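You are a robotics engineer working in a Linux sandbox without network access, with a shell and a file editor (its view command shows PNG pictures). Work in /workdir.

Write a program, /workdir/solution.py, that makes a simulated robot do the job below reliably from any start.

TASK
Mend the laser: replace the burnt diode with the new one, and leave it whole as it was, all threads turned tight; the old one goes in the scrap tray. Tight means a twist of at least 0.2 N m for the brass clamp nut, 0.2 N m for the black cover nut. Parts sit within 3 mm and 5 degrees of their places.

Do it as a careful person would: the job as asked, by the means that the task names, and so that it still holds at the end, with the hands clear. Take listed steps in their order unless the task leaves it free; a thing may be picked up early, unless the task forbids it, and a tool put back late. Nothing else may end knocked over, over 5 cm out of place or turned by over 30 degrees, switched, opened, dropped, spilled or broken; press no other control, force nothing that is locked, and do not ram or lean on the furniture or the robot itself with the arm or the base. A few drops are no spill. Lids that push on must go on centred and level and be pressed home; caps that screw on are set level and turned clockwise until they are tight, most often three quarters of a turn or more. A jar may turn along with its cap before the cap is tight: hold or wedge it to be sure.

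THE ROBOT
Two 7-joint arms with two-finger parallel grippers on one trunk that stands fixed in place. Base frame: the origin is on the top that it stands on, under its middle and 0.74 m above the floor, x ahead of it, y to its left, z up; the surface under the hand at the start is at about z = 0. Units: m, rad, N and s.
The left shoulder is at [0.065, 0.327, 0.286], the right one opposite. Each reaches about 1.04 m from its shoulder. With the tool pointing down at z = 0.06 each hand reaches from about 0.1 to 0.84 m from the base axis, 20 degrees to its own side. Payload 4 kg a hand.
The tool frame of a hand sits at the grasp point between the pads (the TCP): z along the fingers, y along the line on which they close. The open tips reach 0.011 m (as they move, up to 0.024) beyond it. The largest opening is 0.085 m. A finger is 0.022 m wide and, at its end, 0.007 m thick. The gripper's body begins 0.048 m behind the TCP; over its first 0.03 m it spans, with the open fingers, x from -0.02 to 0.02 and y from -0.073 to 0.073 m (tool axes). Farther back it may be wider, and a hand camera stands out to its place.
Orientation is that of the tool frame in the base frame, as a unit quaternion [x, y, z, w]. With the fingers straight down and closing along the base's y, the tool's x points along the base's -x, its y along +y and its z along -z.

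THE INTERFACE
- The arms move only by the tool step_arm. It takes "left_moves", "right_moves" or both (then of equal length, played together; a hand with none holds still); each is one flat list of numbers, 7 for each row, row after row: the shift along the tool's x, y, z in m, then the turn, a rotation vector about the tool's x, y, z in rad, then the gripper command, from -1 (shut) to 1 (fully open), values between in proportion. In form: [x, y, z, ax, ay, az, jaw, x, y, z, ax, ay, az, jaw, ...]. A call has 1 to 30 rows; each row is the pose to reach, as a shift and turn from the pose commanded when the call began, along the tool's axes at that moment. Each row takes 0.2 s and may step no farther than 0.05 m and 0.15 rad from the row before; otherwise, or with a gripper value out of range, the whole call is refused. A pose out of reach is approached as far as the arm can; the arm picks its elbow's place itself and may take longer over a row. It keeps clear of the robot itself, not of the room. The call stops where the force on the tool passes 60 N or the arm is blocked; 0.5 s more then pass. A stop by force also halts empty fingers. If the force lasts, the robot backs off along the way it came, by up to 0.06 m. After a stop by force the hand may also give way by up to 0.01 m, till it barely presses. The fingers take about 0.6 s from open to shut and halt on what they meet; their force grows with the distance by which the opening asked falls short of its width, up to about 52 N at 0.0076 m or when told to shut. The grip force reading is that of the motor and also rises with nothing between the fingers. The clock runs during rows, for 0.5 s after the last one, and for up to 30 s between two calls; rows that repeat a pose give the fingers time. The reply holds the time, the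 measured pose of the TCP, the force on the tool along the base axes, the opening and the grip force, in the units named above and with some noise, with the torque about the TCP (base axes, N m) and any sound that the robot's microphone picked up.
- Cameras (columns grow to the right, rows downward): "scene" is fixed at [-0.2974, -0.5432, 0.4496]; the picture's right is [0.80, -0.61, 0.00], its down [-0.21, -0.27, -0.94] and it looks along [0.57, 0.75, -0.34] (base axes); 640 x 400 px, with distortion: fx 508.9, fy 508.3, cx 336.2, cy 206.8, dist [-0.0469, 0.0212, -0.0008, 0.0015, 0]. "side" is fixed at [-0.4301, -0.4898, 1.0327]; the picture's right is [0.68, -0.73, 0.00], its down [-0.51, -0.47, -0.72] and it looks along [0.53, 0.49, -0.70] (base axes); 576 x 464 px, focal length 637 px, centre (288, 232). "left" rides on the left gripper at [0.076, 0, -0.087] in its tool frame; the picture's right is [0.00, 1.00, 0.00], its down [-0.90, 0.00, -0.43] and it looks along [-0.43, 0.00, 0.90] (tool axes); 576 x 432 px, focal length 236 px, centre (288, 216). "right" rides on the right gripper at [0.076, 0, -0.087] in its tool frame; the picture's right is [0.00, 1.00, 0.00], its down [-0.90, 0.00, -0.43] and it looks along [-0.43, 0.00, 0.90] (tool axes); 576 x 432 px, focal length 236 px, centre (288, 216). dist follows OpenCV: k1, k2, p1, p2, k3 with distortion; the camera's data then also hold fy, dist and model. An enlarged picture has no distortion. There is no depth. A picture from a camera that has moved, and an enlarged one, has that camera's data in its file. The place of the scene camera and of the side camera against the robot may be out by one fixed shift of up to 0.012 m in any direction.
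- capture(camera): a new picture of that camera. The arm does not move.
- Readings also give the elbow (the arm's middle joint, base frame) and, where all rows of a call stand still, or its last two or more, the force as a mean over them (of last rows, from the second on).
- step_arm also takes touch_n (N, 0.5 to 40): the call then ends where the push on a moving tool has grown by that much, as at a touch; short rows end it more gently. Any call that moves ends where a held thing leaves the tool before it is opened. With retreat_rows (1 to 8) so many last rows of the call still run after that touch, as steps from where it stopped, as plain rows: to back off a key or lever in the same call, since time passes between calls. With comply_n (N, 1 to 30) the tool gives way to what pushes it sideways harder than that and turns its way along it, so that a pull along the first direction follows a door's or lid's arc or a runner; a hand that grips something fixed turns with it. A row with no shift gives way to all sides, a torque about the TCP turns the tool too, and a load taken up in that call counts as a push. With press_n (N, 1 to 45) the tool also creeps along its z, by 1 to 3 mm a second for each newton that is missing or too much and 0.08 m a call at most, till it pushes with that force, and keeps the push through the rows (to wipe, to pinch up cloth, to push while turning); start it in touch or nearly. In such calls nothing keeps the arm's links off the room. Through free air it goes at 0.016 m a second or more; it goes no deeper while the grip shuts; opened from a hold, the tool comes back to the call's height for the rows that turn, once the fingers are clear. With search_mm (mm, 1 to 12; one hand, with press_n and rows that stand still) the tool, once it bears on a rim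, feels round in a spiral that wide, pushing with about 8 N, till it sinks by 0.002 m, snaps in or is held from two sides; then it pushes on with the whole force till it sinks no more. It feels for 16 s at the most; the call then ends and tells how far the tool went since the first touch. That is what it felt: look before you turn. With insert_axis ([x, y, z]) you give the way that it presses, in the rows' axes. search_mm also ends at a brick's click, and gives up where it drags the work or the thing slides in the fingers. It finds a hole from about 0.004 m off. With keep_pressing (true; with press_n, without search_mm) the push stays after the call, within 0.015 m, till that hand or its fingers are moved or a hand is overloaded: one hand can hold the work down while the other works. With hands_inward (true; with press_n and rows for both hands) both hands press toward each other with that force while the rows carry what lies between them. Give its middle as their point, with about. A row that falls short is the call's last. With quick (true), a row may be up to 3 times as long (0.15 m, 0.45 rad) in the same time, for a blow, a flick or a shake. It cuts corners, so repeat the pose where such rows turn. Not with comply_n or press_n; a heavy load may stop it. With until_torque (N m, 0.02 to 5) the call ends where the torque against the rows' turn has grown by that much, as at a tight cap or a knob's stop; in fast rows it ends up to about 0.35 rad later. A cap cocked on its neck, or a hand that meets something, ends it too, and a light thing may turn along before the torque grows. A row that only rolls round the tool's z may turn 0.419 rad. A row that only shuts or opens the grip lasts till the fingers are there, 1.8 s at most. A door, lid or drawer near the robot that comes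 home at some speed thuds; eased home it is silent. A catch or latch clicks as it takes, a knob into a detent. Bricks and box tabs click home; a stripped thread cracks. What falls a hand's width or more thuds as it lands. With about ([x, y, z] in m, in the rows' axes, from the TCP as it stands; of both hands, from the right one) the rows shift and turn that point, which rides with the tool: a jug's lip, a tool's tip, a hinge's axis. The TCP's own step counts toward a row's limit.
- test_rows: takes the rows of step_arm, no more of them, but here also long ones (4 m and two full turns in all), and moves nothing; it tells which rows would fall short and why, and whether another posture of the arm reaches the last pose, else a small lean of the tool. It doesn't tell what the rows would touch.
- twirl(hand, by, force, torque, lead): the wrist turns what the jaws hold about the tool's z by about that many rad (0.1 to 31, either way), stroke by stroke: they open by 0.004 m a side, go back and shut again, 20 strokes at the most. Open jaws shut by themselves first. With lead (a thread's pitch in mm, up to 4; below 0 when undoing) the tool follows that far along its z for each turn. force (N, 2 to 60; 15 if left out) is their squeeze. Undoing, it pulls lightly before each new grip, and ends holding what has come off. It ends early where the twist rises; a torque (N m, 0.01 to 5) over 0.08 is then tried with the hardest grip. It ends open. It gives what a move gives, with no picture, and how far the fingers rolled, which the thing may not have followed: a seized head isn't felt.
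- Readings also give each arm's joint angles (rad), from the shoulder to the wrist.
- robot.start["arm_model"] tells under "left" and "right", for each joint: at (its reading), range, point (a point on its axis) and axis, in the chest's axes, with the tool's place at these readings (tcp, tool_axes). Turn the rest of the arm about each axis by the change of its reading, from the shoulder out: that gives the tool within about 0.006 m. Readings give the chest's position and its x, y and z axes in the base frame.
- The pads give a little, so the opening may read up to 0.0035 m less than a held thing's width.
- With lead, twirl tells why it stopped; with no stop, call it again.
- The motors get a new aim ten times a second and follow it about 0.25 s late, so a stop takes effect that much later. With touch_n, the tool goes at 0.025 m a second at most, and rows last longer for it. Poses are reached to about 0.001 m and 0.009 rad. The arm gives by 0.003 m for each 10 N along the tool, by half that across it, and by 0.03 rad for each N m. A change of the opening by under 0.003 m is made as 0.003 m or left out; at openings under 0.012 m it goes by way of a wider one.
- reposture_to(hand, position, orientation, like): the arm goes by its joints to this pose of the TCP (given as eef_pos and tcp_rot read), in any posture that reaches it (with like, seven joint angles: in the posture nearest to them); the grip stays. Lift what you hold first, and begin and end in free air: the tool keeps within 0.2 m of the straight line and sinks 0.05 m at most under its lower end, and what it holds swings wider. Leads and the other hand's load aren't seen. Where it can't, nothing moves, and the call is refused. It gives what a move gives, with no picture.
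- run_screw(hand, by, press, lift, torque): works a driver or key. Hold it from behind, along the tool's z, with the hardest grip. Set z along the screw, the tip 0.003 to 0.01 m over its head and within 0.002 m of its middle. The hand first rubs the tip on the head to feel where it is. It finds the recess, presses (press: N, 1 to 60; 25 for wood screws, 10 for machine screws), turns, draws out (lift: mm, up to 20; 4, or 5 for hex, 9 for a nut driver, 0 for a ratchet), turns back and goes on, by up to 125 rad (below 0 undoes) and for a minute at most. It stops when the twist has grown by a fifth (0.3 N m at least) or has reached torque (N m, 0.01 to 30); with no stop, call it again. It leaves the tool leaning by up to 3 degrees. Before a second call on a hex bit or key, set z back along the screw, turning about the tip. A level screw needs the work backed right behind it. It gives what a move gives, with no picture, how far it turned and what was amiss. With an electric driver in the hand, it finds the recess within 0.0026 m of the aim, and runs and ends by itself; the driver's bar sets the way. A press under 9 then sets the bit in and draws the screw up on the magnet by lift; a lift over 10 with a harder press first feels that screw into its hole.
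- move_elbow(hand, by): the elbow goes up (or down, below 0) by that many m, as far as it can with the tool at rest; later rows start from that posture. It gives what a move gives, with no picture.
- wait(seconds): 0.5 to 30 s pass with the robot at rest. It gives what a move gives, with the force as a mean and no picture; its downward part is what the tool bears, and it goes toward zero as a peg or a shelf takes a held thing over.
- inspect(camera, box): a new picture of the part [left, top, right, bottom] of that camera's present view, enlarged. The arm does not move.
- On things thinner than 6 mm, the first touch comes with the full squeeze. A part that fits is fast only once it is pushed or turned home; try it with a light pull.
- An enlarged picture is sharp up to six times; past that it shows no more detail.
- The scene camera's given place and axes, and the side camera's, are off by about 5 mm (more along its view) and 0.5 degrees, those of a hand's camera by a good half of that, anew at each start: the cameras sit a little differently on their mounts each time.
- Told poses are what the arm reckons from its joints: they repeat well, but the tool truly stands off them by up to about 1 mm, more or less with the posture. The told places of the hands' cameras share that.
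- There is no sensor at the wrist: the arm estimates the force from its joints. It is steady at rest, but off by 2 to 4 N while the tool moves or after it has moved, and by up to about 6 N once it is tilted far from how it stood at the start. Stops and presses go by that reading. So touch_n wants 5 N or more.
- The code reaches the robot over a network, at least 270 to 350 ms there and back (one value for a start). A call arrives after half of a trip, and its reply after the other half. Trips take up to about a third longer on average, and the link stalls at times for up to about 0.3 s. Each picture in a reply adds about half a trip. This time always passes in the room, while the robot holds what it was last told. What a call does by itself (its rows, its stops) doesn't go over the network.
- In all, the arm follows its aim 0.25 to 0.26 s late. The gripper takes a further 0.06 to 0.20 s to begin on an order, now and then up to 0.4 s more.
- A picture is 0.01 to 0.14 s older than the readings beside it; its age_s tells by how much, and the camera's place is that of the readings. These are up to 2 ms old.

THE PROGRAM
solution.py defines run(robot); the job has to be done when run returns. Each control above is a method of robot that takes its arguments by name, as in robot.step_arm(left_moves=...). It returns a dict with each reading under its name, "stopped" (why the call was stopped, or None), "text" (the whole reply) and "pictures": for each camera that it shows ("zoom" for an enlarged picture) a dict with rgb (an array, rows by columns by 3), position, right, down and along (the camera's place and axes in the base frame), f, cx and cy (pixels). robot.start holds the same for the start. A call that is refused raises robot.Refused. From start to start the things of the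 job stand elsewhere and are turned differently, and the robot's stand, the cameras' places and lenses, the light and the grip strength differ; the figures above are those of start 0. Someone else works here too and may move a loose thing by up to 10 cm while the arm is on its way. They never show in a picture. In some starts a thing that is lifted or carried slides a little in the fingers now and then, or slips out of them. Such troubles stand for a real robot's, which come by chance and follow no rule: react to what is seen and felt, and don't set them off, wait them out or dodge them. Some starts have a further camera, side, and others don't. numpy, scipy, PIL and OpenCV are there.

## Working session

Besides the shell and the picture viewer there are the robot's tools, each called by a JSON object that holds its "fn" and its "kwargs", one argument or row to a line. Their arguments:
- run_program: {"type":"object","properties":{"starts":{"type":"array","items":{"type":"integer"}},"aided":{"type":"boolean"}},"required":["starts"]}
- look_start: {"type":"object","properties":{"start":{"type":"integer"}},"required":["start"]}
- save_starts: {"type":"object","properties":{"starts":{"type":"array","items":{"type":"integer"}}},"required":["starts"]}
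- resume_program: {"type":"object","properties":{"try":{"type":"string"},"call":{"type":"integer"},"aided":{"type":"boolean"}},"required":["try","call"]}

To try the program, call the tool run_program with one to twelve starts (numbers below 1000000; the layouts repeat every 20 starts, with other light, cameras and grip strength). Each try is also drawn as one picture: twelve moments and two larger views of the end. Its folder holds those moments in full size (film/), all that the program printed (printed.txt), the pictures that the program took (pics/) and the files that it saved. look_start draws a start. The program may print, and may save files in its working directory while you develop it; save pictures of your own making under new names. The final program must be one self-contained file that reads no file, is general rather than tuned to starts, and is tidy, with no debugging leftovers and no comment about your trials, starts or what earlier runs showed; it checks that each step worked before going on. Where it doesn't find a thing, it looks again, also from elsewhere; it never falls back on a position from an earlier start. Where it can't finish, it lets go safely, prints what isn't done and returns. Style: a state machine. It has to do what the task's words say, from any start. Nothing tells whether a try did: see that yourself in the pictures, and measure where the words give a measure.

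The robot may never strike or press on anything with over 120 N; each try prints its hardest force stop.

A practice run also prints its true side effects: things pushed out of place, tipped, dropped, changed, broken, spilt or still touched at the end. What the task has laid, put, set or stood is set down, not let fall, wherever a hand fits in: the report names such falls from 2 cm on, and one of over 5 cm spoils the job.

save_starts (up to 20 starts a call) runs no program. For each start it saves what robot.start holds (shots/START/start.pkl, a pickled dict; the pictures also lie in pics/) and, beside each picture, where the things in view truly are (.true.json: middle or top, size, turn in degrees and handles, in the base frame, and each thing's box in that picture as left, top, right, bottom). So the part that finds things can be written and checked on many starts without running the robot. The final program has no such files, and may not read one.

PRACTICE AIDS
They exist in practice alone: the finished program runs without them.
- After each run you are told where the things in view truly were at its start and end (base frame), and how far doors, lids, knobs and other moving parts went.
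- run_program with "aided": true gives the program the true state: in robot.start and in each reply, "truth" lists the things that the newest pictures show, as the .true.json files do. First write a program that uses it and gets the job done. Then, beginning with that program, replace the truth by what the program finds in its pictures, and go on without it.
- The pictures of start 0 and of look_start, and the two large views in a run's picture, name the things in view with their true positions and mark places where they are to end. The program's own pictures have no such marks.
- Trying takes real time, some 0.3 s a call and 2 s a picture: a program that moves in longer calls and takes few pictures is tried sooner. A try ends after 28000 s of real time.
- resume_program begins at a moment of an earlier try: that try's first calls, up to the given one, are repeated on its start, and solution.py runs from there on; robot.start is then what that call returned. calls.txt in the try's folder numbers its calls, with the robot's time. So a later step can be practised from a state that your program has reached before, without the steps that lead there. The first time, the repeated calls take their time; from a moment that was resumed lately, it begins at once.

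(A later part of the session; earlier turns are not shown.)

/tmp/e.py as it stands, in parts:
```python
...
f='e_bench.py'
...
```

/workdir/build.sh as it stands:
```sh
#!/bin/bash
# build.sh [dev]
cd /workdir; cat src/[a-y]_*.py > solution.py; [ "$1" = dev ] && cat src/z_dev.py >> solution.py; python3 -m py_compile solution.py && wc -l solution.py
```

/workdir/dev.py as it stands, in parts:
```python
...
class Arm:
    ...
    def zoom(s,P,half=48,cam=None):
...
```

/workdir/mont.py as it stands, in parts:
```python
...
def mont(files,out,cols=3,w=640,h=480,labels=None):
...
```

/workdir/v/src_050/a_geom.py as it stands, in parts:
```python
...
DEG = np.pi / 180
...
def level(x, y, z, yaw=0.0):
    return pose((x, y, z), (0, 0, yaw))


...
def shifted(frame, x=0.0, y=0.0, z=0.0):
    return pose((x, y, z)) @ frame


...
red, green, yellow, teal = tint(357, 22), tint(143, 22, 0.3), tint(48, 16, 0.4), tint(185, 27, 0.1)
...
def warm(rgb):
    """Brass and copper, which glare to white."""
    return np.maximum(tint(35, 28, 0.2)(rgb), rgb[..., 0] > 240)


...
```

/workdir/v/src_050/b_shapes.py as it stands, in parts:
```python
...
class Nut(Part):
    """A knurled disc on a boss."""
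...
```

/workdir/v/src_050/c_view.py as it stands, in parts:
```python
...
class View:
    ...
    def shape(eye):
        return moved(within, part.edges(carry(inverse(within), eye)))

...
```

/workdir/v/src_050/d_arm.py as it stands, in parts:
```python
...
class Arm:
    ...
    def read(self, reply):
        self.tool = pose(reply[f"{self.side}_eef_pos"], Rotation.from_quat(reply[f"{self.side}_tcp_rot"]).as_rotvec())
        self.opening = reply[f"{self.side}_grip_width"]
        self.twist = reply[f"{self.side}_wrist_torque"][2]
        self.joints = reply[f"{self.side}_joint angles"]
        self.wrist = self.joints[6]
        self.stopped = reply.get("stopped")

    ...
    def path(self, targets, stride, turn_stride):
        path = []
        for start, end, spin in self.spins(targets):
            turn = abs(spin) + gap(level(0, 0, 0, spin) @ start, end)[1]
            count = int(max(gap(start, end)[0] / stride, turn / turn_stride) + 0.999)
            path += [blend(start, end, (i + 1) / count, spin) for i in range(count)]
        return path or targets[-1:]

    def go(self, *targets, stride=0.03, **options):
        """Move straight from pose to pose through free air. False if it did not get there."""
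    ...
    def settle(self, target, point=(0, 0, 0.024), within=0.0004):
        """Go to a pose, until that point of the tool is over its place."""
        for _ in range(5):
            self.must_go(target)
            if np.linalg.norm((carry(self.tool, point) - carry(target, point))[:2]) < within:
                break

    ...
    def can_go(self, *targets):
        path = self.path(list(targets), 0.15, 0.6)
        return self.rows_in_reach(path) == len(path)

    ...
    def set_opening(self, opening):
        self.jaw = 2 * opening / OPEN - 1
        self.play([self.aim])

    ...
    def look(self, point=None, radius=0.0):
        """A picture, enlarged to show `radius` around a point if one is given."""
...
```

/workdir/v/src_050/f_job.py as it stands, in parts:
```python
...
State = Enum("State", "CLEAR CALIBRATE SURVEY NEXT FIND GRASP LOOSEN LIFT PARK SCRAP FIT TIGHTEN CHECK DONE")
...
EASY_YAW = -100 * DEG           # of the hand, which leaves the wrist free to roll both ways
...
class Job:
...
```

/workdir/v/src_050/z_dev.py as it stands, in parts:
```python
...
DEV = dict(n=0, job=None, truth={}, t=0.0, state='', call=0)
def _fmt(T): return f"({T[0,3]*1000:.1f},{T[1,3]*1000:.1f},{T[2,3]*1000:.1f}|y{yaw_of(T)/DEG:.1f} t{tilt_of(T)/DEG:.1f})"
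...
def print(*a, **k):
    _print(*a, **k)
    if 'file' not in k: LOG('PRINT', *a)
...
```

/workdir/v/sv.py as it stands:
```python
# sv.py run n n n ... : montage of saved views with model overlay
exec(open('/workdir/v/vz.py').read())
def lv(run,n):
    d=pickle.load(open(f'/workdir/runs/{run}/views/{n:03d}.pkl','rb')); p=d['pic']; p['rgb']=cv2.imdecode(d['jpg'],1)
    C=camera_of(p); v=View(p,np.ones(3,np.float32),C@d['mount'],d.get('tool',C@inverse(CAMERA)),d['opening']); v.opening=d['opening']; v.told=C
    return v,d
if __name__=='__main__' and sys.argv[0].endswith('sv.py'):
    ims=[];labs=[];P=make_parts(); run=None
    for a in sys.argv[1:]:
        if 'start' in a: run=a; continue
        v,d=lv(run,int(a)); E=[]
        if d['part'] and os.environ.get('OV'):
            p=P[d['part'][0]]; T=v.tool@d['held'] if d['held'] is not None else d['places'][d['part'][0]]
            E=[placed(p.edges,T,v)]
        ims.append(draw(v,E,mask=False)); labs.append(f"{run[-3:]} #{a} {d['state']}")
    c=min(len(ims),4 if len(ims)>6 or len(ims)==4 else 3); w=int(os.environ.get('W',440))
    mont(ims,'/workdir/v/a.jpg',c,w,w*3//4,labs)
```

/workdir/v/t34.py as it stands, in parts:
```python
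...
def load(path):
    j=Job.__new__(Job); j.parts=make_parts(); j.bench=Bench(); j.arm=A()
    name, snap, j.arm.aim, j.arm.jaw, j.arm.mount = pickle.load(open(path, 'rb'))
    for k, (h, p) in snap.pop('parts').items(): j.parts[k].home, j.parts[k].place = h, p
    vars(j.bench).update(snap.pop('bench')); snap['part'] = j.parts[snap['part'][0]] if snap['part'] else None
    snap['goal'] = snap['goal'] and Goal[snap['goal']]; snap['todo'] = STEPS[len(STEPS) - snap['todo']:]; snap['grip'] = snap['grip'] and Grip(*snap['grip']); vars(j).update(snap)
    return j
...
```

```bash
cd /workdir; cp solution.py v/final_051.py; cat v/t15.py; ls runs/051_start2116 runs/051_start2116/pics | head -20; ls runs/051_start2116/pics | wc -l; tail -3 runs/051_start2103/calls.txt
```

```text
import sys; sys.argv=['x']
exec(open('/workdir/v/sv.py').read())
import glob,json
P=make_parts()
v,d=lv('031_start47',76); p=P['brass_nut']; T=d['places']['brass_nut']
c=colours_at(p,v,T); print(warm(c).mean(), np.percentile(c[0],[10,50,90],axis=0), np.percentile(cv2.cvtColor(c/255,cv2.COLOR_RGB2HSV)[0],[10,50,90],axis=0))
ims=[v.rgb[...,::-1].astype(np.uint8)]; labs=['47 #76']
for r in ('032_start1101','032_start1106'):
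    fs=sorted(glob.glob(f'/workdir/runs/{r}/pics/*zoom*.png'))
    sc=[]
    for f in fs:
        im=cv2.imread(f)[...,::-1].astype(np.float32); sc.append(yellow(im).mean())
    idx=[i for i,s in enumerate(sc) if s>0.25]
    print(r,[(fs[i].split('/')[-1],round(sc[i],2)) for i in idx])
    ims.append(cv2.imread(fs[idx[-1]])); labs.append(r[-4:]+' '+fs[idx[-1]].split('/')[-1])
for r in ('032_start1101','032_start1106'):
    ims.append(cv2.imread(f'/workdir/runs/{r}/film.png')[600:,:640]); labs.append(r)
mont(ims,'/workdir/v/a.jpg',3,480,360,labs)
runs/051_start2116:
calls.txt
film
film.png
pics
printed.txt
solution.py

runs/051_start2116/pics:
000_left.json
000_left.png
000_right.json
000_right.png
000_scene.json
000_scene.png
000_side.json
000_side.png
010_right.json
010_right.png
011_zoom.json
184
1068 1773.6 s step_arm
1069 1773.9 s inspect
1070 1776.0 s step_arm
```

```bash
cd /workdir; cat > v/t37.py <<'E'
import sys; args=sys.argv[1:]; sys.argv=['x']
exec(open('/workdir/v/sv.py').read())
import glob,json
# for each clean run: the check picture of the brass nut (inside done), of the shield, and the last tray picture
ims=[];labs=[]
def aim(f,z):
    d=json.load(open(f[:-4]+'.json')); p=np.array(d['position']); 
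    R=np.column_stack([d['right'],d['down'],d['along']]); im=cv2.imread(f); h,w=im.shape[:2]
    r=R@np.array([(w/2-d['cx'])/d['f'],(h/2-d['cy'])/d['f'],1]); return p+r*(z-p[2])/r[2], im
mode=args[0]
for r in sorted(sum((glob.glob(f'/workdir/runs/{a}_start*') for a in args[1:]),[])):
    fs=sorted(glob.glob(r+'/pics/*zoom.png')+glob.glob(r+'/pics/*right.png'),key=lambda f:int(os.path.basename(f).split('_')[0]))
    last=[aim(f,0.11)[0] for f in fs[-1:]][0]; laser=last[:2]+(0,0.068)
    if mode=='inside':
        c=[f for f in fs if 'zoom' in f and np.linalg.norm(aim(f,0.066)[0][:2]-laser-(-0.011,0.016))<0.004]
    elif mode=='shield':
        c=[f for f in fs if np.linalg.norm(json.load(open(f[:-4]+'.json'))['position'][:2]-laser)<0.1 and warm(cv2.imread(f)[...,::-1].astype(np.float32)).mean()>0.2 and red(cv2.imread(f)[...,::-1].astype(np.float32)).mean()<0.15]
    else:
        c=[f for f in fs if 'zoom' in f and yellow(cv2.imread(f)[...,::-1].astype(np.float32)).mean()>0.25]
    if not c: print('none',r); continue
    ims.append(cv2.imread(c[-1])); labs.append(r[-4:]+' '+os.path.basename(c[-1])[:4])
mont(ims,f'/workdir/v/{mode}.jpg',6,280,210,labs)
E
for m in inside shield tray; do python3 v/t37.py $m 051; done; python3 -c "
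import cv2,numpy as np
cv2.imwrite('/workdir/v/a.jpg',np.vstack([cv2.imread(f'/workdir/v/{m}.jpg') for m in ('inside','shield','tray')]))"
```

```text
(no output)
```

View /workdir/v/a.jpg

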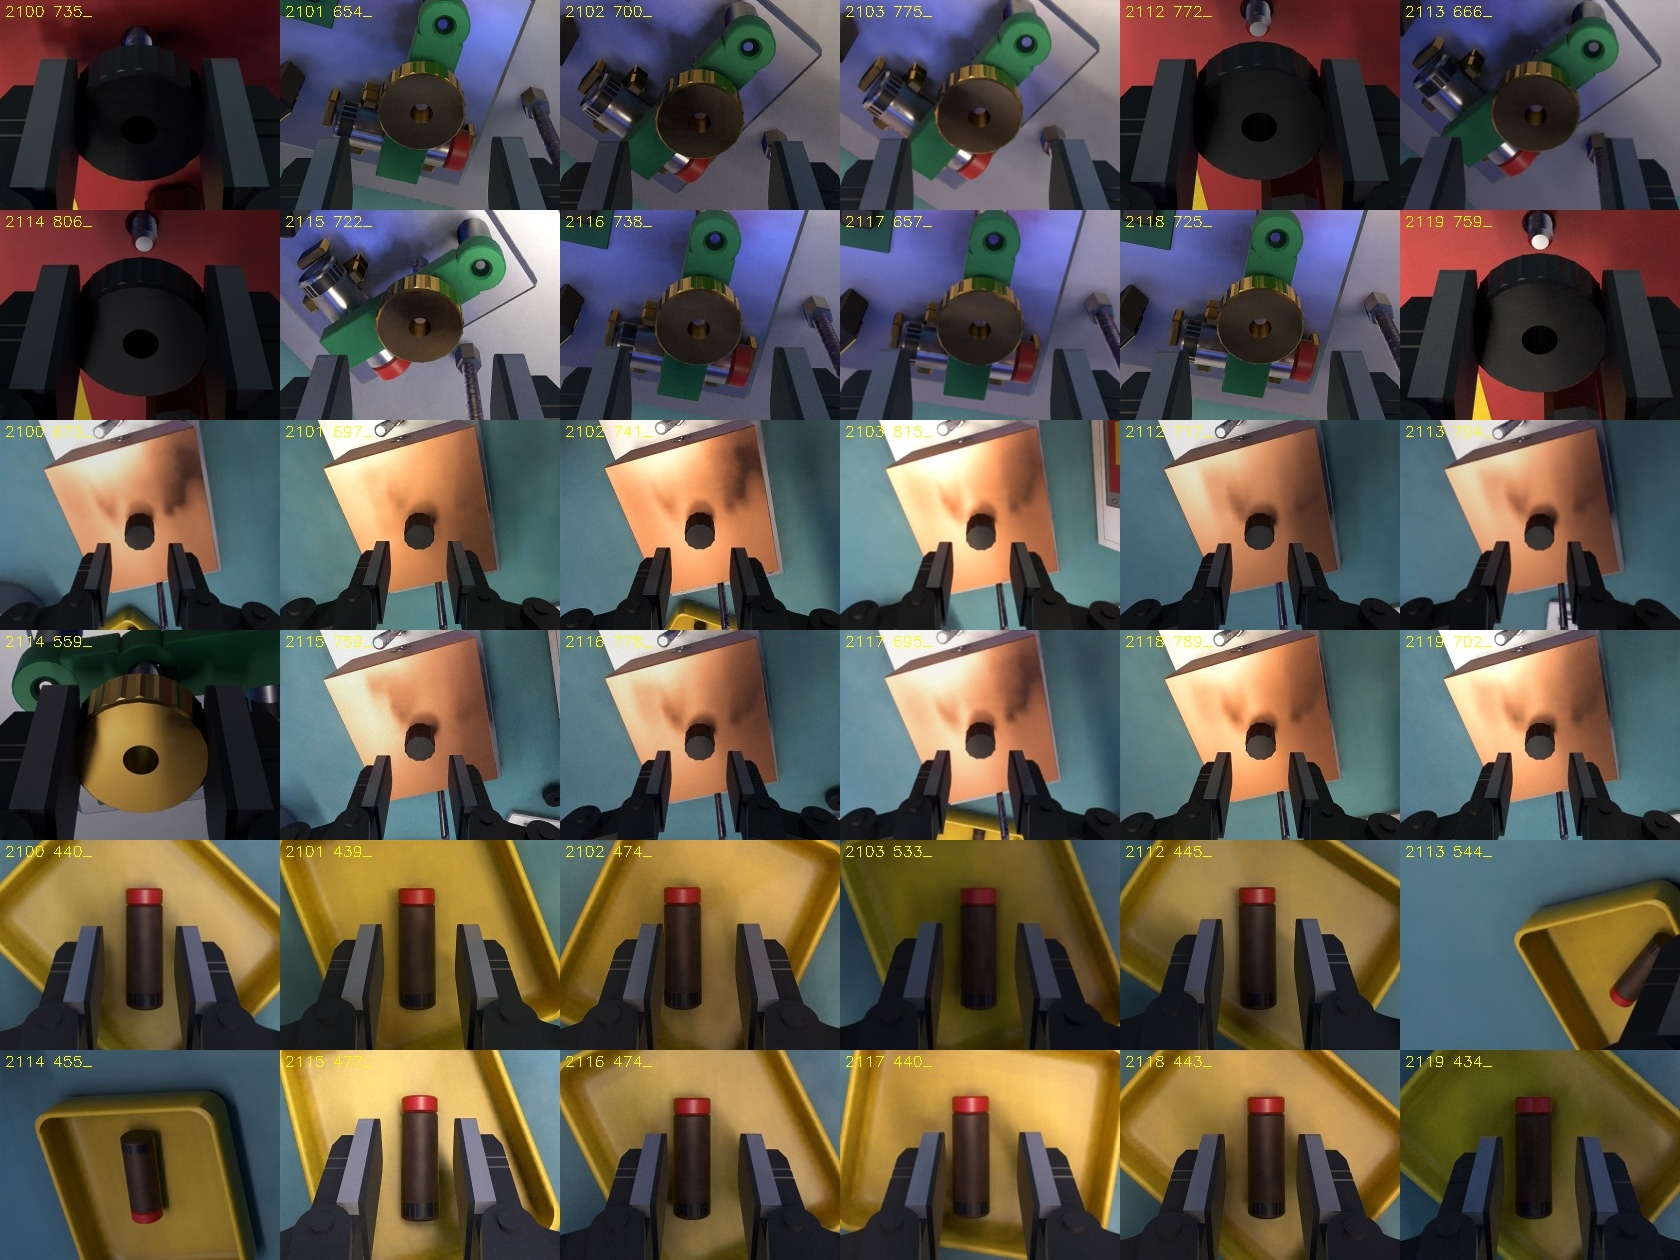

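```bash
cd /workdir; sed -i "s|<0.004\]|<0.004 and green(cv2.imread(f)[...,::-1].astype(np.float32)).mean()>0.02]|; s|red(cv2.imread(f)\[...,::-1\].astype(np.float32)).mean()<0.15\]|teal(cv2.imread(f)[...,::-1].astype(np.float32)).mean()>0.2 and red(cv2.imread(f)[...,::-1].astype(np.float32)).mean()<0.2]|" v/t37.py; for m in inside shield; do python3 v/t37.py $m 051; done; python3 -c "
import cv2,numpy as np
cv2.imwrite('/workdir/v/a.jpg',cv2.resize(np.vstack([cv2.imread(f'/workdir/v/{m}.jpg') for m in ('inside','shield')]),None,fx=0.8,fy=0.8))"
cat > devcfg.py <<'E'
_a=j.arm
def _nuts():
    _a.look(); return [(t['centre'],t.get('yaw')) for t in DEV['truth'] if 'black' in t['name']]
for _x,_y in ((0.16,0.238),(0.16,0.102)):
    _t=level(_x,_y,0.103,EASY_YAW)@Nut.grip
    _a.set_opening(0.036); _a.go(shifted(_t,z=0.05)); print('before',_nuts()); _a.go(_t,stride=0.005,touch_n=10); _a.settle(_t)
    _r=j.robot.twirl(hand='right',by=2.0,torque=0.25,lead=1,force=40); _a.read(_r); _a.aim=_a.tool; print(_r['text'][:330])
    _a.set_opening(0.04); _a.go(shifted(_a.aim,z=0.05)); print('after',_nuts())
j.todo=[]; Job.clear=lambda self: State.DONE
E
./build.sh dev
```

```text
2027 solution.py
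```

View /workdir/v/a.jpg

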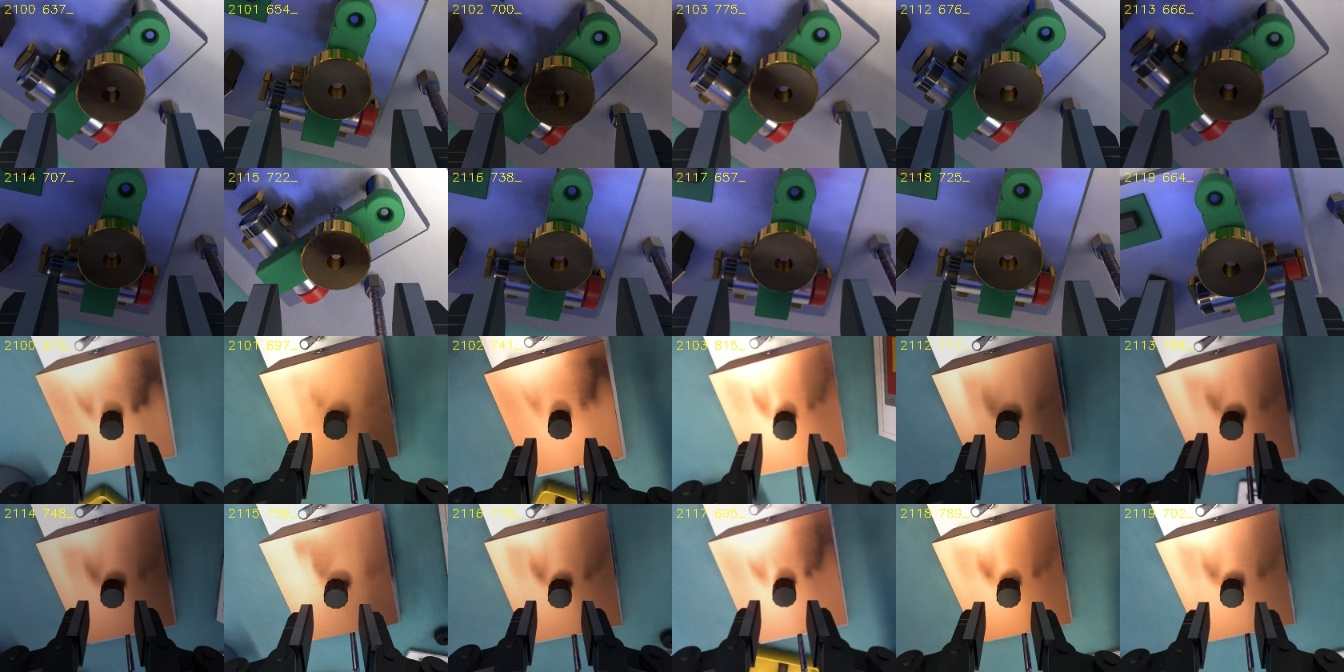

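{"fn": "resume_program", "kwargs": {
  "try": "051_start2103",
  "call": 1070,
  "aided": true
}}

```text
start 2103: the program crashed; ended at 1785 s after 5 calls; force stops 0; side effects: none; picture: runs/052_start2103/film.png
truly, at the start (base frame, m): diode middle [0.147, -0.071, 0.008], turned 54.0 degrees; red laser cover middle [0.16, 0.17, 0.07], turned -90.0 degrees; black cover nut middle [0.16, 0.238, 0.11], turned -90.0 degrees; black cover nut middle [0.16, 0.102, 0.11], turned -90.0 degrees; scrap tray top [0.035, -0.196, 0.004], turned 121.0 degrees; laser leaflet middle [0.367, 0.288, 0.133], turned -90.0 degrees; diode keeper middle [0.25, -0.065, 0.01], turned -90.0 degrees
truly, at the end (base frame, m): diode middle [0.177, 0.186, 0.042], turned -90.0 degrees; red laser cover middle [0.16, 0.17, 0.069], turned -90.0 degrees; black cover nut middle [0.16, 0.238, 0.11], turned 11.0 degrees; black cover nut middle [0.16, 0.102, 0.11], turned 176.0 degrees; burnt diode middle [0.036, -0.189, 0.012], turned 100.0 degrees; scrap tray top [0.035, -0.196, 0.004], turned 121.0 degrees; laser leaflet middle [0.367, 0.288, 0.133], turned -90.0 degrees; diode keeper middle [0.25, -0.065, 0.01], turned -90.0 degrees
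before [([0.16, 0.238, 0.11], 11.0), ([0.16, 0.102, 0.11], 176.0)]
Traceback (most recent call last):
  File "solution.py", line 2023, in run
    if os.path.exists('/workdir/devcfg.py'): exec(open('/workdir/devcfg.py').read(), globals())
                                             ~~~~^^^^^^^^^^^^^^^^^^^^^^^^^^^^^^^^^^^^^^^^^^^^^^
  File "<string>", line 6, in <module>
  File "solution.py", line 932, in settle
    self.must_go(target)
    ~~~~~~~~~~~~^^^^^^^^
  File "solution.py", line 918, in must_go
    raise Trouble(self.stopped or "a pose was out of reach")
<run_path>.Trouble: a pose was out of reach
```

```bash
cd /workdir; cat runs/052_start2103/log.txt | cut -c1-200; cat > devcfg.py <<'E'
_a=j.arm
def _nuts():
    _a.look(); return [(t['centre'],t.get('yaw')) for t in DEV['truth'] if 'black' in t['name']]
LOG('start',_fmt(_a.tool),_a.joints)
for _x,_y in ((0.16,0.102),(0.16,0.238)):
  for _yaw in (-90,-135,-45,180,-10):
    _t=level(_x,_y,0.103,_yaw*DEG)@Nut.grip
    if _a.can_go(shifted(_t,z=0.05),_t): break
  try:
    _a.set_opening(0.036); _a.go(shifted(_t,z=0.05)); _a.go(shifted(_t,z=0.04)); print('before',_nuts(),_yaw); _a.go(_t,stride=0.005,touch_n=10); _a.settle(_t)
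    _r=j.robot.twirl(hand='right',by=2.0,torque=0.25,lead=1,force=40); _a.read(_r); _a.aim=_a.tool; print(_r['text'][:330])
    _a.set_opening(0.04); _a.go(shifted(_a.aim,z=0.05)); print('after',_nuts())
  except Exception as e: print('failed',e,_fmt(_a.tool),_a.joints); _a.go(shifted(_a.aim,z=0.05))
j.todo=[]; Job.clear=lambda self: State.DONE
E
```

```text
[3 1782] PRINT before [([0.16, 0.238, 0.11], 11.0), ([0.16, 0.102, 0.11], 176.0)]
```

{"fn": "resume_program", "kwargs": {
  "try": "051_start2103",
  "call": 1070,
  "aided": true
}}

```text
start 2103: the program ran to its end; ended at 1838 s after 29 calls; force stops 0; side effects: none; picture: runs/053_start2103/film.png
truly, at the start (base frame, m): diode middle [0.147, -0.071, 0.008], turned 54.0 degrees; red laser cover middle [0.16, 0.17, 0.07], turned -90.0 degrees; black cover nut middle [0.16, 0.238, 0.11], turned -90.0 degrees; black cover nut middle [0.16, 0.102, 0.11], turned -90.0 degrees; scrap tray top [0.035, -0.196, 0.004], turned 121.0 degrees; laser leaflet middle [0.367, 0.288, 0.133], turned -90.0 degrees; diode keeper middle [0.25, -0.065, 0.01], turned -90.0 degrees
truly, at the end (base frame, m): red laser cover middle [0.16, 0.17, 0.069], turned -90.0 degrees; black cover nut middle [0.16, 0.238, 0.11], turned 11.0 degrees; black cover nut middle [0.16, 0.102, 0.11], turned 175.0 degrees; burnt diode middle [0.036, -0.189, 0.012], turned 100.0 degrees; scrap tray top [0.035, -0.196, 0.004], turned 121.0 degrees; laser leaflet middle [0.367, 0.288, 0.133], turned -90.0 degrees; diode keeper middle [0.25, -0.065, 0.01], turned -90.0 degrees
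before [([0.16, 0.238, 0.11], 11.0), ([0.16, 0.102, 0.11], 176.0)] -90
time_s: 1803.0
left_eef_pos: [-0.11, 0.6999, 0.3801]
left_tcp_rot: [-0.501, 0.866, -0.001, 0.0]
left_ft_force: [-0.1, -1.6, 0.6]
left_mean force: [-0.07, -1.55, 0.6]
left_wrist_torque: [0.51, -0.04, -0.03]
left_grip_width: 0.0851
left_grasp_force: 0.1
left_joint angles: [-1.11, 0.668, 1.773, 1.398, -0.679, 1.834, -1.461]
left_el
after [([0.16, 0.238, 0.11], 12.0), ([0.16, 0.102, 0.11], 175.0)]
before [([0.16, 0.238, 0.11], 12.0), ([0.16, 0.102, 0.11], 175.0)] -135
time_s: 1833.5
left_eef_pos: [-0.11, 0.6999, 0.3801]
left_tcp_rot: [-0.501, 0.866, -0.001, 0.0]
left_ft_force: [-0.1, -1.6, 0.6]
left_mean force: [-0.12, -1.63, 0.56]
left_wrist_torque: [0.52, -0.06, -0.04]
left_grip_width: 0.0851
left_grasp_force: 0.0
left_joint angles: [-1.11, 0.668, 1.773, 1.398, -0.679, 1.834, -1.461]
left_e
after [([0.16, 0.238, 0.11], 11.0), ([0.16, 0.102, 0.11], 175.0)]
the laser is mended
time 1838.3 calls 29 pics 4 cpu 1
```

```bash
cd /workdir; rm devcfg.py; ./build.sh; md5sum solution.py v/final_051.py
```

```text
1902 solution.py
3d55c66254b3069e0e96147c80eb6d24  solution.py
3d55c66254b3069e0e96147c80eb6d24  v/final_051.py
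```

{"fn": "run_program", "kwargs": {
  "starts": [2104,2105,2106,2107,2108,2109,2110,2111,3123,3127,3130,3139]
}}

```text
start 2104: the program ran to its end; ended at 1779 s after 1072 calls; force stops 0; side effects: none; picture: runs/054_start2104/film.png
truly, at the start (base frame, m): diode middle [0.264, 0.217, 0.008], turned 101.0 degrees; red laser cover middle [0.16, 0.17, 0.07], turned -90.0 degrees; black cover nut middle [0.16, 0.238, 0.11], turned -90.0 degrees; black cover nut middle [0.16, 0.102, 0.11], turned -90.0 degrees; scrap tray top [0.119, -0.073, 0.004], turned 97.0 degrees; laser leaflet middle [0.419, 0.09, 0.133], turned -91.0 degrees; diode keeper middle [0.25, -0.065, 0.01], turned -90.0 degrees; scrap tray middle [0.119, -0.073, 0.013], turned -83.0 degrees
truly, at the end (base frame, m): diode middle [0.178, 0.186, 0.042], turned -90.0 degrees; red laser cover middle [0.16, 0.17, 0.069], turned -90.0 degrees; black cover nut middle [0.16, 0.238, 0.11], turned 67.0 degrees; black cover nut middle [0.16, 0.102, 0.11], turned 130.0 degrees; burnt diode middle [0.122, -0.066, 0.012], turned 77.0 degrees; scrap tray top [0.118, -0.073, 0.004], turned 97.0 degrees; laser leaflet middle [0.419, 0.09, 0.133], turned -91.0 degrees; scrap tray middle [0.118, -0.073, 0.013], turned -83.0 degrees; diode keeper middle [0.25, -0.065, 0.01], turned -90.0 degrees
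the laser is mended

start 2105: the program ran to its end; ended at 1576 s after 899 calls; force stops 0; side effects: none; picture: runs/054_start2105/film.png
truly, at the start (base frame, m): diode middle [0.229, -0.14, 0.008], turned 33.0 degrees; red laser cover middle [0.26, 0.12, 0.07], turned -90.0 degrees; black cover nut middle [0.26, 0.188, 0.11], turned -90.0 degrees; black cover nut middle [0.26, 0.052, 0.11], turned -90.0 degrees; scrap tray top [0.11, -0.183, 0.004], turned 126.0 degrees; laser leaflet middle [0.486, 0.154, 0.133], turned -88.0 degrees; diode keeper middle [0.35, -0.115, 0.01], turned -90.0 degrees
truly, at the end (base frame, m): diode middle [0.277, 0.136, 0.042], turned -90.0 degrees; red laser cover middle [0.26, 0.12, 0.069], turned -90.0 degrees; black cover nut middle [0.26, 0.188, 0.11], turned -96.0 degrees; black cover nut middle [0.26, 0.052, 0.11], turned 39.0 degrees; burnt diode middle [0.112, -0.177, 0.012], turned 72.0 degrees; scrap tray top [0.11, -0.183, 0.004], turned 126.0 degrees; laser leaflet middle [0.486, 0.154, 0.133], turned -88.0 degrees; diode keeper middle [0.35, -0.115, 0.01], turned -90.0 degrees; scrap tray middle [0.11, -0.183, 0.013], turned -54.0 degrees
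the laser is mended

start 2106: the program ran to its end; ended at 1694 s after 966 calls; force stops 0; side effects: none; picture: runs/054_start2106/film.png
truly, at the start (base frame, m): diode middle [0.065, 0.146, 0.008], turned -81.0 degrees; red laser cover middle [0.16, 0.12, 0.07], turned -90.0 degrees; black cover nut middle [0.16, 0.188, 0.11], turned -90.0 degrees; black cover nut middle [0.16, 0.052, 0.11], turned -90.0 degrees; scrap tray top [0.085, -0.163, 0.004], turned 100.0 degrees; laser leaflet middle [0.435, 0.177, 0.133], turned -86.0 degrees; diode keeper middle [0.25, -0.115, 0.01], turned -90.0 degrees; scrap tray middle [0.085, -0.163, 0.013], turned -80.0 degrees
truly, at the end (base frame, m): diode middle [0.178, 0.137, 0.042], turned -90.0 degrees; red laser cover middle [0.16, 0.119, 0.069], turned -90.0 degrees; black cover nut middle [0.16, 0.188, 0.11], turned -98.0 degrees; black cover nut middle [0.16, 0.052, 0.11], turned -93.0 degrees; burnt diode middle [0.086, -0.157, 0.012], turned 82.0 degrees; scrap tray top [0.085, -0.163, 0.004], turned 100.0 degrees; diode keeper middle [0.25, -0.115, 0.01], turned -90.0 degrees; laser leaflet middle [0.435, 0.177, 0.133], turned -86.0 degrees; scrap tray middle [0.085, -0.163, 0.013], turned -80.0 degrees
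fit: the red cover is not in the fingers
the laser is mended

start 2107: the program ran to its end; ended at 1631 s after 976 calls; force stops 0; side effects: none; picture: runs/054_start2107/film.png
truly, at the start (base frame, m): diode middle [0.339, 0.15, 0.008], turned 71.0 degrees; red laser cover middle [0.21, 0.22, 0.07], turned -90.0 degrees; black cover nut middle [0.21, 0.288, 0.11], turned -90.0 degrees; black cover nut middle [0.21, 0.152, 0.11], turned -90.0 degrees; scrap tray top [0.162, -0.032, 0.004], turned 71.0 degrees; laser leaflet middle [0.49, 0.122, 0.133], turned -94.0 degrees; diode keeper middle [0.3, -0.015, 0.01], turned -90.0 degrees
truly, at the end (base frame, m): diode middle [0.227, 0.237, 0.042], turned -90.0 degrees; red laser cover middle [0.21, 0.22, 0.07], turned -90.0 degrees; black cover nut middle [0.21, 0.288, 0.11], turned -26.0 degrees; black cover nut middle [0.21, 0.152, 0.11], turned -92.0 degrees; burnt diode middle [0.162, -0.025, 0.012], turned 71.0 degrees; scrap tray top [0.162, -0.032, 0.004], turned 71.0 degrees; scrap tray middle [0.162, -0.032, 0.013], turned -109.0 degrees; laser leaflet middle [0.49, 0.122, 0.133], turned -94.0 degrees; diode keeper middle [0.3, -0.015, 0.01], turned -90.0 degrees
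the laser is mended

start 2108: the program ran to its end; ended at 1581 s after 916 calls; force stops 0; side effects: none; picture: runs/054_start2108/film.png
truly, at the start (base frame, m): diode middle [0.329, -0.135, 0.012], turned -82.0 degrees; red laser cover middle [0.21, 0.17, 0.07], turned -90.0 degrees; black cover nut middle [0.21, 0.238, 0.11], turned -90.0 degrees; black cover nut middle [0.21, 0.102, 0.11], turned -90.0 degrees; scrap tray top [0.045, -0.154, 0.004], turned 115.0 degrees; laser leaflet middle [0.464, 0.233, 0.133], turned -98.0 degrees; diode keeper middle [0.333, -0.068, 0.01], turned -66.0 degrees
truly, at the end (base frame, m): diode middle [0.228, 0.186, 0.042], turned -90.0 degrees; red laser cover middle [0.21, 0.169, 0.069], turned -90.0 degrees; black cover nut middle [0.21, 0.238, 0.11], turned -95.0 degrees; black cover nut middle [0.21, 0.102, 0.11], turned -111.0 degrees; burnt diode middle [0.045, -0.146, 0.012], turned 95.0 degrees; scrap tray top [0.045, -0.154, 0.004], turned 115.0 degrees; laser leaflet middle [0.464, 0.233, 0.133], turned -98.0 degrees; diode keeper middle [0.333, -0.068, 0.01], turned -66.0 degrees; scrap tray middle [0.045, -0.154, 0.013], turned -65.0 degrees
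park: the heat shield is not in the fingers
the laser is mended

start 2109: the program ran to its end; ended at 1710 s after 1023 calls; force stops 0; side effects: none; picture: runs/054_start2109/film.png
truly, at the start (base frame, m): diode middle [0.438, 0.013, 0.008], turned 94.0 degrees; red laser cover middle [0.31, 0.17, 0.07], turned -90.0 degrees; black cover nut middle [0.31, 0.238, 0.11], turned -90.0 degrees; black cover nut middle [0.31, 0.102, 0.11], turned -90.0 degrees; scrap tray top [0.265, -0.145, 0.004], turned 94.0 degrees; diode keeper middle [0.4, -0.065, 0.01], turned -90.0 degrees; laser leaflet middle [0.581, 0.131, 0.133], turned -86.0 degrees; scrap tray middle [0.265, -0.145, 0.013], turned -86.0 degrees
truly, at the end (base frame, m): diode middle [0.328, 0.187, 0.042], turned -90.0 degrees; red laser cover middle [0.31, 0.17, 0.069], turned -89.0 degrees; black cover nut middle [0.31, 0.238, 0.11], turned -93.0 degrees; black cover nut middle [0.31, 0.102, 0.11], turned -95.0 degrees; burnt diode middle [0.276, -0.145, 0.012], turned 42.0 degrees; scrap tray top [0.266, -0.145, 0.004], turned 94.0 degrees; laser leaflet middle [0.581, 0.131, 0.133], turned -86.0 degrees; diode keeper middle [0.4, -0.065, 0.01], turned -90.0 degrees; scrap tray middle [0.266, -0.145, 0.013], turned -86.0 degrees
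the laser is mended

start 2110: the program ran to its end; ended at 1592 s after 931 calls; force stops 0; side effects: none; picture: runs/054_start2110/film.png
truly, at the start (base frame, m): diode middle [0.378, -0.024, 0.008], turned -179.0 degrees; red laser cover middle [0.26, 0.12, 0.07], turned -90.0 degrees; black cover nut middle [0.26, 0.188, 0.11], turned -90.0 degrees; black cover nut middle [0.26, 0.052, 0.11], turned -90.0 degrees; scrap tray top [0.195, -0.09, 0.004], turned -26.0 degrees; laser leaflet middle [0.536, 0.112, 0.133], turned -87.0 degrees; diode keeper middle [0.35, -0.115, 0.01], turned -90.0 degrees; scrap tray middle [0.195, -0.09, 0.013], turned 154.0 degrees
truly, at the end (base frame, m): diode middle [0.277, 0.137, 0.042], turned -90.0 degrees; red laser cover middle [0.26, 0.12, 0.069], turned -90.0 degrees; black cover nut middle [0.26, 0.188, 0.11], turned -111.0 degrees; black cover nut middle [0.26, 0.052, 0.11], turned -98.0 degrees; burnt diode middle [0.196, -0.081, 0.012], turned 61.0 degrees; scrap tray top [0.195, -0.09, 0.004], turned -26.0 degrees; scrap tray middle [0.195, -0.09, 0.013], turned 154.0 degrees; laser leaflet middle [0.536, 0.112, 0.133], turned -87.0 degrees; diode keeper middle [0.35, -0.115, 0.01], turned -90.0 degrees
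fit: the heat shield is not in the fingers
the laser is mended

start 2111: the program ran to its end; ended at 1527 s after 873 calls; force stops 0; side effects: none; picture: runs/054_start2111/film.png
truly, at the start (base frame, m): diode middle [0.204, 0.136, 0.008], turned -9.0 degrees; red laser cover middle [0.31, 0.17, 0.07], turned -90.0 degrees; black cover nut middle [0.31, 0.238, 0.11], turned -90.0 degrees; black cover nut middle [0.31, 0.102, 0.11], turned -90.0 degrees; scrap tray top [0.212, -0.126, 0.004], turned 116.0 degrees; diode keeper middle [0.4, -0.065, 0.01], turned -90.0 degrees; laser leaflet middle [0.545, 0.253, 0.133], turned -77.0 degrees; scrap tray middle [0.212, -0.126, 0.013], turned -64.0 degrees
truly, at the end (base frame, m): diode middle [0.327, 0.187, 0.042], turned -90.0 degrees; red laser cover middle [0.31, 0.17, 0.07], turned -90.0 degrees; black cover nut middle [0.31, 0.238, 0.11], turned -91.0 degrees; black cover nut middle [0.31, 0.102, 0.11], turned -88.0 degrees; scrap tray top [0.212, -0.126, 0.004], turned 116.0 degrees; laser leaflet middle [0.545, 0.253, 0.133], turned -77.0 degrees; diode keeper middle [0.4, -0.065, 0.01], turned -90.0 degrees; scrap tray middle [0.212, -0.126, 0.013], turned -64.0 degrees
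the laser is mended

start 3123: the program ran to its end; ended at 1879 s after 1088 calls; force stops 0; side effects: none; picture: runs/054_start3123/film.png
truly, at the start (base frame, m): diode middle [0.147, -0.071, 0.008], turned 54.0 degrees; red laser cover middle [0.16, 0.17, 0.07], turned -90.0 degrees; black cover nut middle [0.16, 0.238, 0.11], turned -90.0 degrees; black cover nut middle [0.16, 0.102, 0.11], turned -90.0 degrees; scrap tray top [0.036, -0.196, 0.004], turned 121.0 degrees; laser leaflet middle [0.367, 0.288, 0.133], turned -90.0 degrees; diode keeper middle [0.25, -0.065, 0.01], turned -90.0 degrees
truly, at the end (base frame, m): diode middle [0.177, 0.187, 0.042], turned -90.0 degrees; red laser cover middle [0.16, 0.17, 0.069], turned -90.0 degrees; black cover nut middle [0.16, 0.238, 0.11], turned 8.0 degrees; black cover nut middle [0.16, 0.102, 0.11], turned -96.0 degrees; burnt diode middle [0.035, -0.191, 0.012], turned 101.0 degrees; scrap tray top [0.035, -0.196, 0.004], turned 121.0 degrees; laser leaflet middle [0.367, 0.288, 0.133], turned -90.0 degrees; diode keeper middle [0.25, -0.065, 0.01], turned -90.0 degrees; scrap tray middle [0.035, -0.196, 0.013], turned -59.0 degrees
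survey: the new diode is nowhere to be seen
the laser is mended

start 3127: the program ran to its end; ended at 1591 s after 935 calls; force stops 0; side effects: none; picture: runs/054_start3127/film.png
truly, at the start (base frame, m): diode middle [0.339, 0.15, 0.008], turned 71.0 degrees; red laser cover middle [0.21, 0.22, 0.07], turned -90.0 degrees; black cover nut middle [0.21, 0.288, 0.11], turned -90.0 degrees; black cover nut middle [0.21, 0.152, 0.11], turned -90.0 degrees; scrap tray top [0.162, -0.032, 0.004], turned 71.0 degrees; laser leaflet middle [0.49, 0.122, 0.133], turned -94.0 degrees; diode keeper middle [0.3, -0.015, 0.01], turned -90.0 degrees; scrap tray middle [0.162, -0.032, 0.013], turned -109.0 degrees
truly, at the end (base frame, m): diode middle [0.227, 0.237, 0.042], turned -90.0 degrees; red laser cover middle [0.21, 0.22, 0.069], turned -90.0 degrees; black cover nut middle [0.21, 0.288, 0.11], turned -32.0 degrees; black cover nut middle [0.21, 0.152, 0.11], turned -96.0 degrees; burnt diode middle [0.166, -0.025, 0.012], turned 71.0 degrees; scrap tray top [0.162, -0.032, 0.004], turned 71.0 degrees; laser leaflet middle [0.49, 0.122, 0.133], turned -94.0 degrees; scrap tray middle [0.162, -0.032, 0.013], turned -109.0 degrees; diode keeper middle [0.3, -0.015, 0.01], turned -90.0 degrees
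the laser is mended

start 3130: the program ran to its end; ended at 1646 s after 928 calls; force stops 0; side effects: none; picture: runs/054_start3130/film.png
truly, at the start (base frame, m): diode middle [0.378, -0.024, 0.008], turned -179.0 degrees; red laser cover middle [0.26, 0.12, 0.07], turned -90.0 degrees; black cover nut middle [0.26, 0.188, 0.11], turned -90.0 degrees; black cover nut middle [0.26, 0.052, 0.11], turned -90.0 degrees; scrap tray top [0.195, -0.09, 0.004], turned -26.0 degrees; laser leaflet middle [0.536, 0.112, 0.133], turned -87.0 degrees; diode keeper middle [0.35, -0.115, 0.01], turned -90.0 degrees; scrap tray middle [0.195, -0.09, 0.013], turned 154.0 degrees
truly, at the end (base frame, m): diode middle [0.278, 0.137, 0.042], turned -90.0 degrees; red laser cover middle [0.261, 0.12, 0.069], turned -90.0 degrees; black cover nut middle [0.26, 0.188, 0.11], turned -94.0 degrees; black cover nut middle [0.26, 0.052, 0.11], turned -97.0 degrees; burnt diode middle [0.199, -0.083, 0.012], turned 61.0 degrees; scrap tray top [0.195, -0.09, 0.004], turned -26.0 degrees; scrap tray middle [0.195, -0.09, 0.013], turned 154.0 degrees; diode keeper middle [0.35, -0.115, 0.01], turned -90.0 degrees; laser leaflet middle [0.54, 0.121, 0.133], turned -86.0 degrees
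park: the clamp bar cannot be set down here
the laser is mended

start 3139: the program ran to its end; ended at 1583 s after 885 calls; force stops 0; side effects: none; picture: runs/054_start3139/film.png
truly, at the start (base frame, m): diode middle [0.255, -0.06, 0.008], turned 157.0 degrees; red laser cover middle [0.26, 0.17, 0.07], turned -90.0 degrees; black cover nut middle [0.26, 0.238, 0.11], turned -90.0 degrees; black cover nut middle [0.26, 0.102, 0.11], turned -90.0 degrees; scrap tray top [0.092, -0.163, 0.004], turned 128.0 degrees; laser leaflet middle [0.502, 0.238, 0.133], turned -75.0 degrees; diode keeper middle [0.35, -0.065, 0.01], turned -90.0 degrees
truly, at the end (base frame, m): diode middle [0.277, 0.186, 0.042], turned -90.0 degrees; red laser cover middle [0.26, 0.171, 0.069], turned -90.0 degrees; black cover nut middle [0.26, 0.238, 0.11], turned -97.0 degrees; black cover nut middle [0.26, 0.102, 0.11], turned -97.0 degrees; burnt diode middle [0.102, -0.155, 0.012], turned 79.0 degrees; scrap tray top [0.092, -0.163, 0.004], turned 128.0 degrees; laser leaflet middle [0.502, 0.238, 0.133], turned -75.0 degrees; diode keeper middle [0.35, -0.065, 0.01], turned -90.0 degrees; scrap tray middle [0.092, -0.163, 0.013], turned -52.0 degrees
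the laser is mended
```

```bash
cd /workdir && md5sum solution.py v/final_051.py && wc -l solution.py && ls && grep -n -i -E "devcfg|truth|open\(|imwrite|pickle|DEBUG|TODO|start [0-9]|trial" solution.py | head -30; for m in inside shield tray; do python3 v/t37.py $m 054; done; ls -la v/inside.jpg v/shield.jpg v/tray.jpg; ls -d runs/054* runs/051*
```

```text
3d55c66254b3069e0e96147c80eb6d24  solution.py
3d55c66254b3069e0e96147c80eb6d24  v/final_051.py
1902 solution.py
__pycache__
build.sh
dev.py
last.sh
lg.sh
mont.py
pics
runs
shots
solution.py
src
start0
v
824:    trials = [(0.02 * (z != 0), pose((0, 0, z)), firm) for z in slides]
825:    trials += [(0.1, pose((x, 0, z), (0, pitch, 0)), loose)
828:    for doubt, change, slack in trials:
1260:        self.todo = list(STEPS)
1614:        if not self.todo:
1616:        self.goal, key = self.todo[0]
1718:            if (goal, key) in self.todo:
1861:        self.todo.pop(0)
1895:        for goal, key in self.todo:
1897:        if not self.todo:
-rw-r--r-- 1 agent agent 168589 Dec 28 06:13 v/inside.jpg
-rw-r--r-- 1 agent agent 159516 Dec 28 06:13 v/shield.jpg
-rw-r--r-- 1 agent agent 152584 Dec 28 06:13 v/tray.jpg
runs/051_start2100
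runs/051_start2101
runs/051_start2102
runs/051_start2103
runs/051_start2112
runs/051_start2113
runs/051_start2114
runs/051_start2115
runs/051_start2116
runs/051_start2117
runs/051_start2118
runs/051_start2119
runs/054_start2104
runs/054_start2105
runs/054_start2106
runs/054_start2107
runs/054_start2108
runs/054_start2109
runs/054_start2110
runs/054_start2111
runs/054_start3123
runs/054_start3127
runs/054_start3130
runs/054_start3139
```

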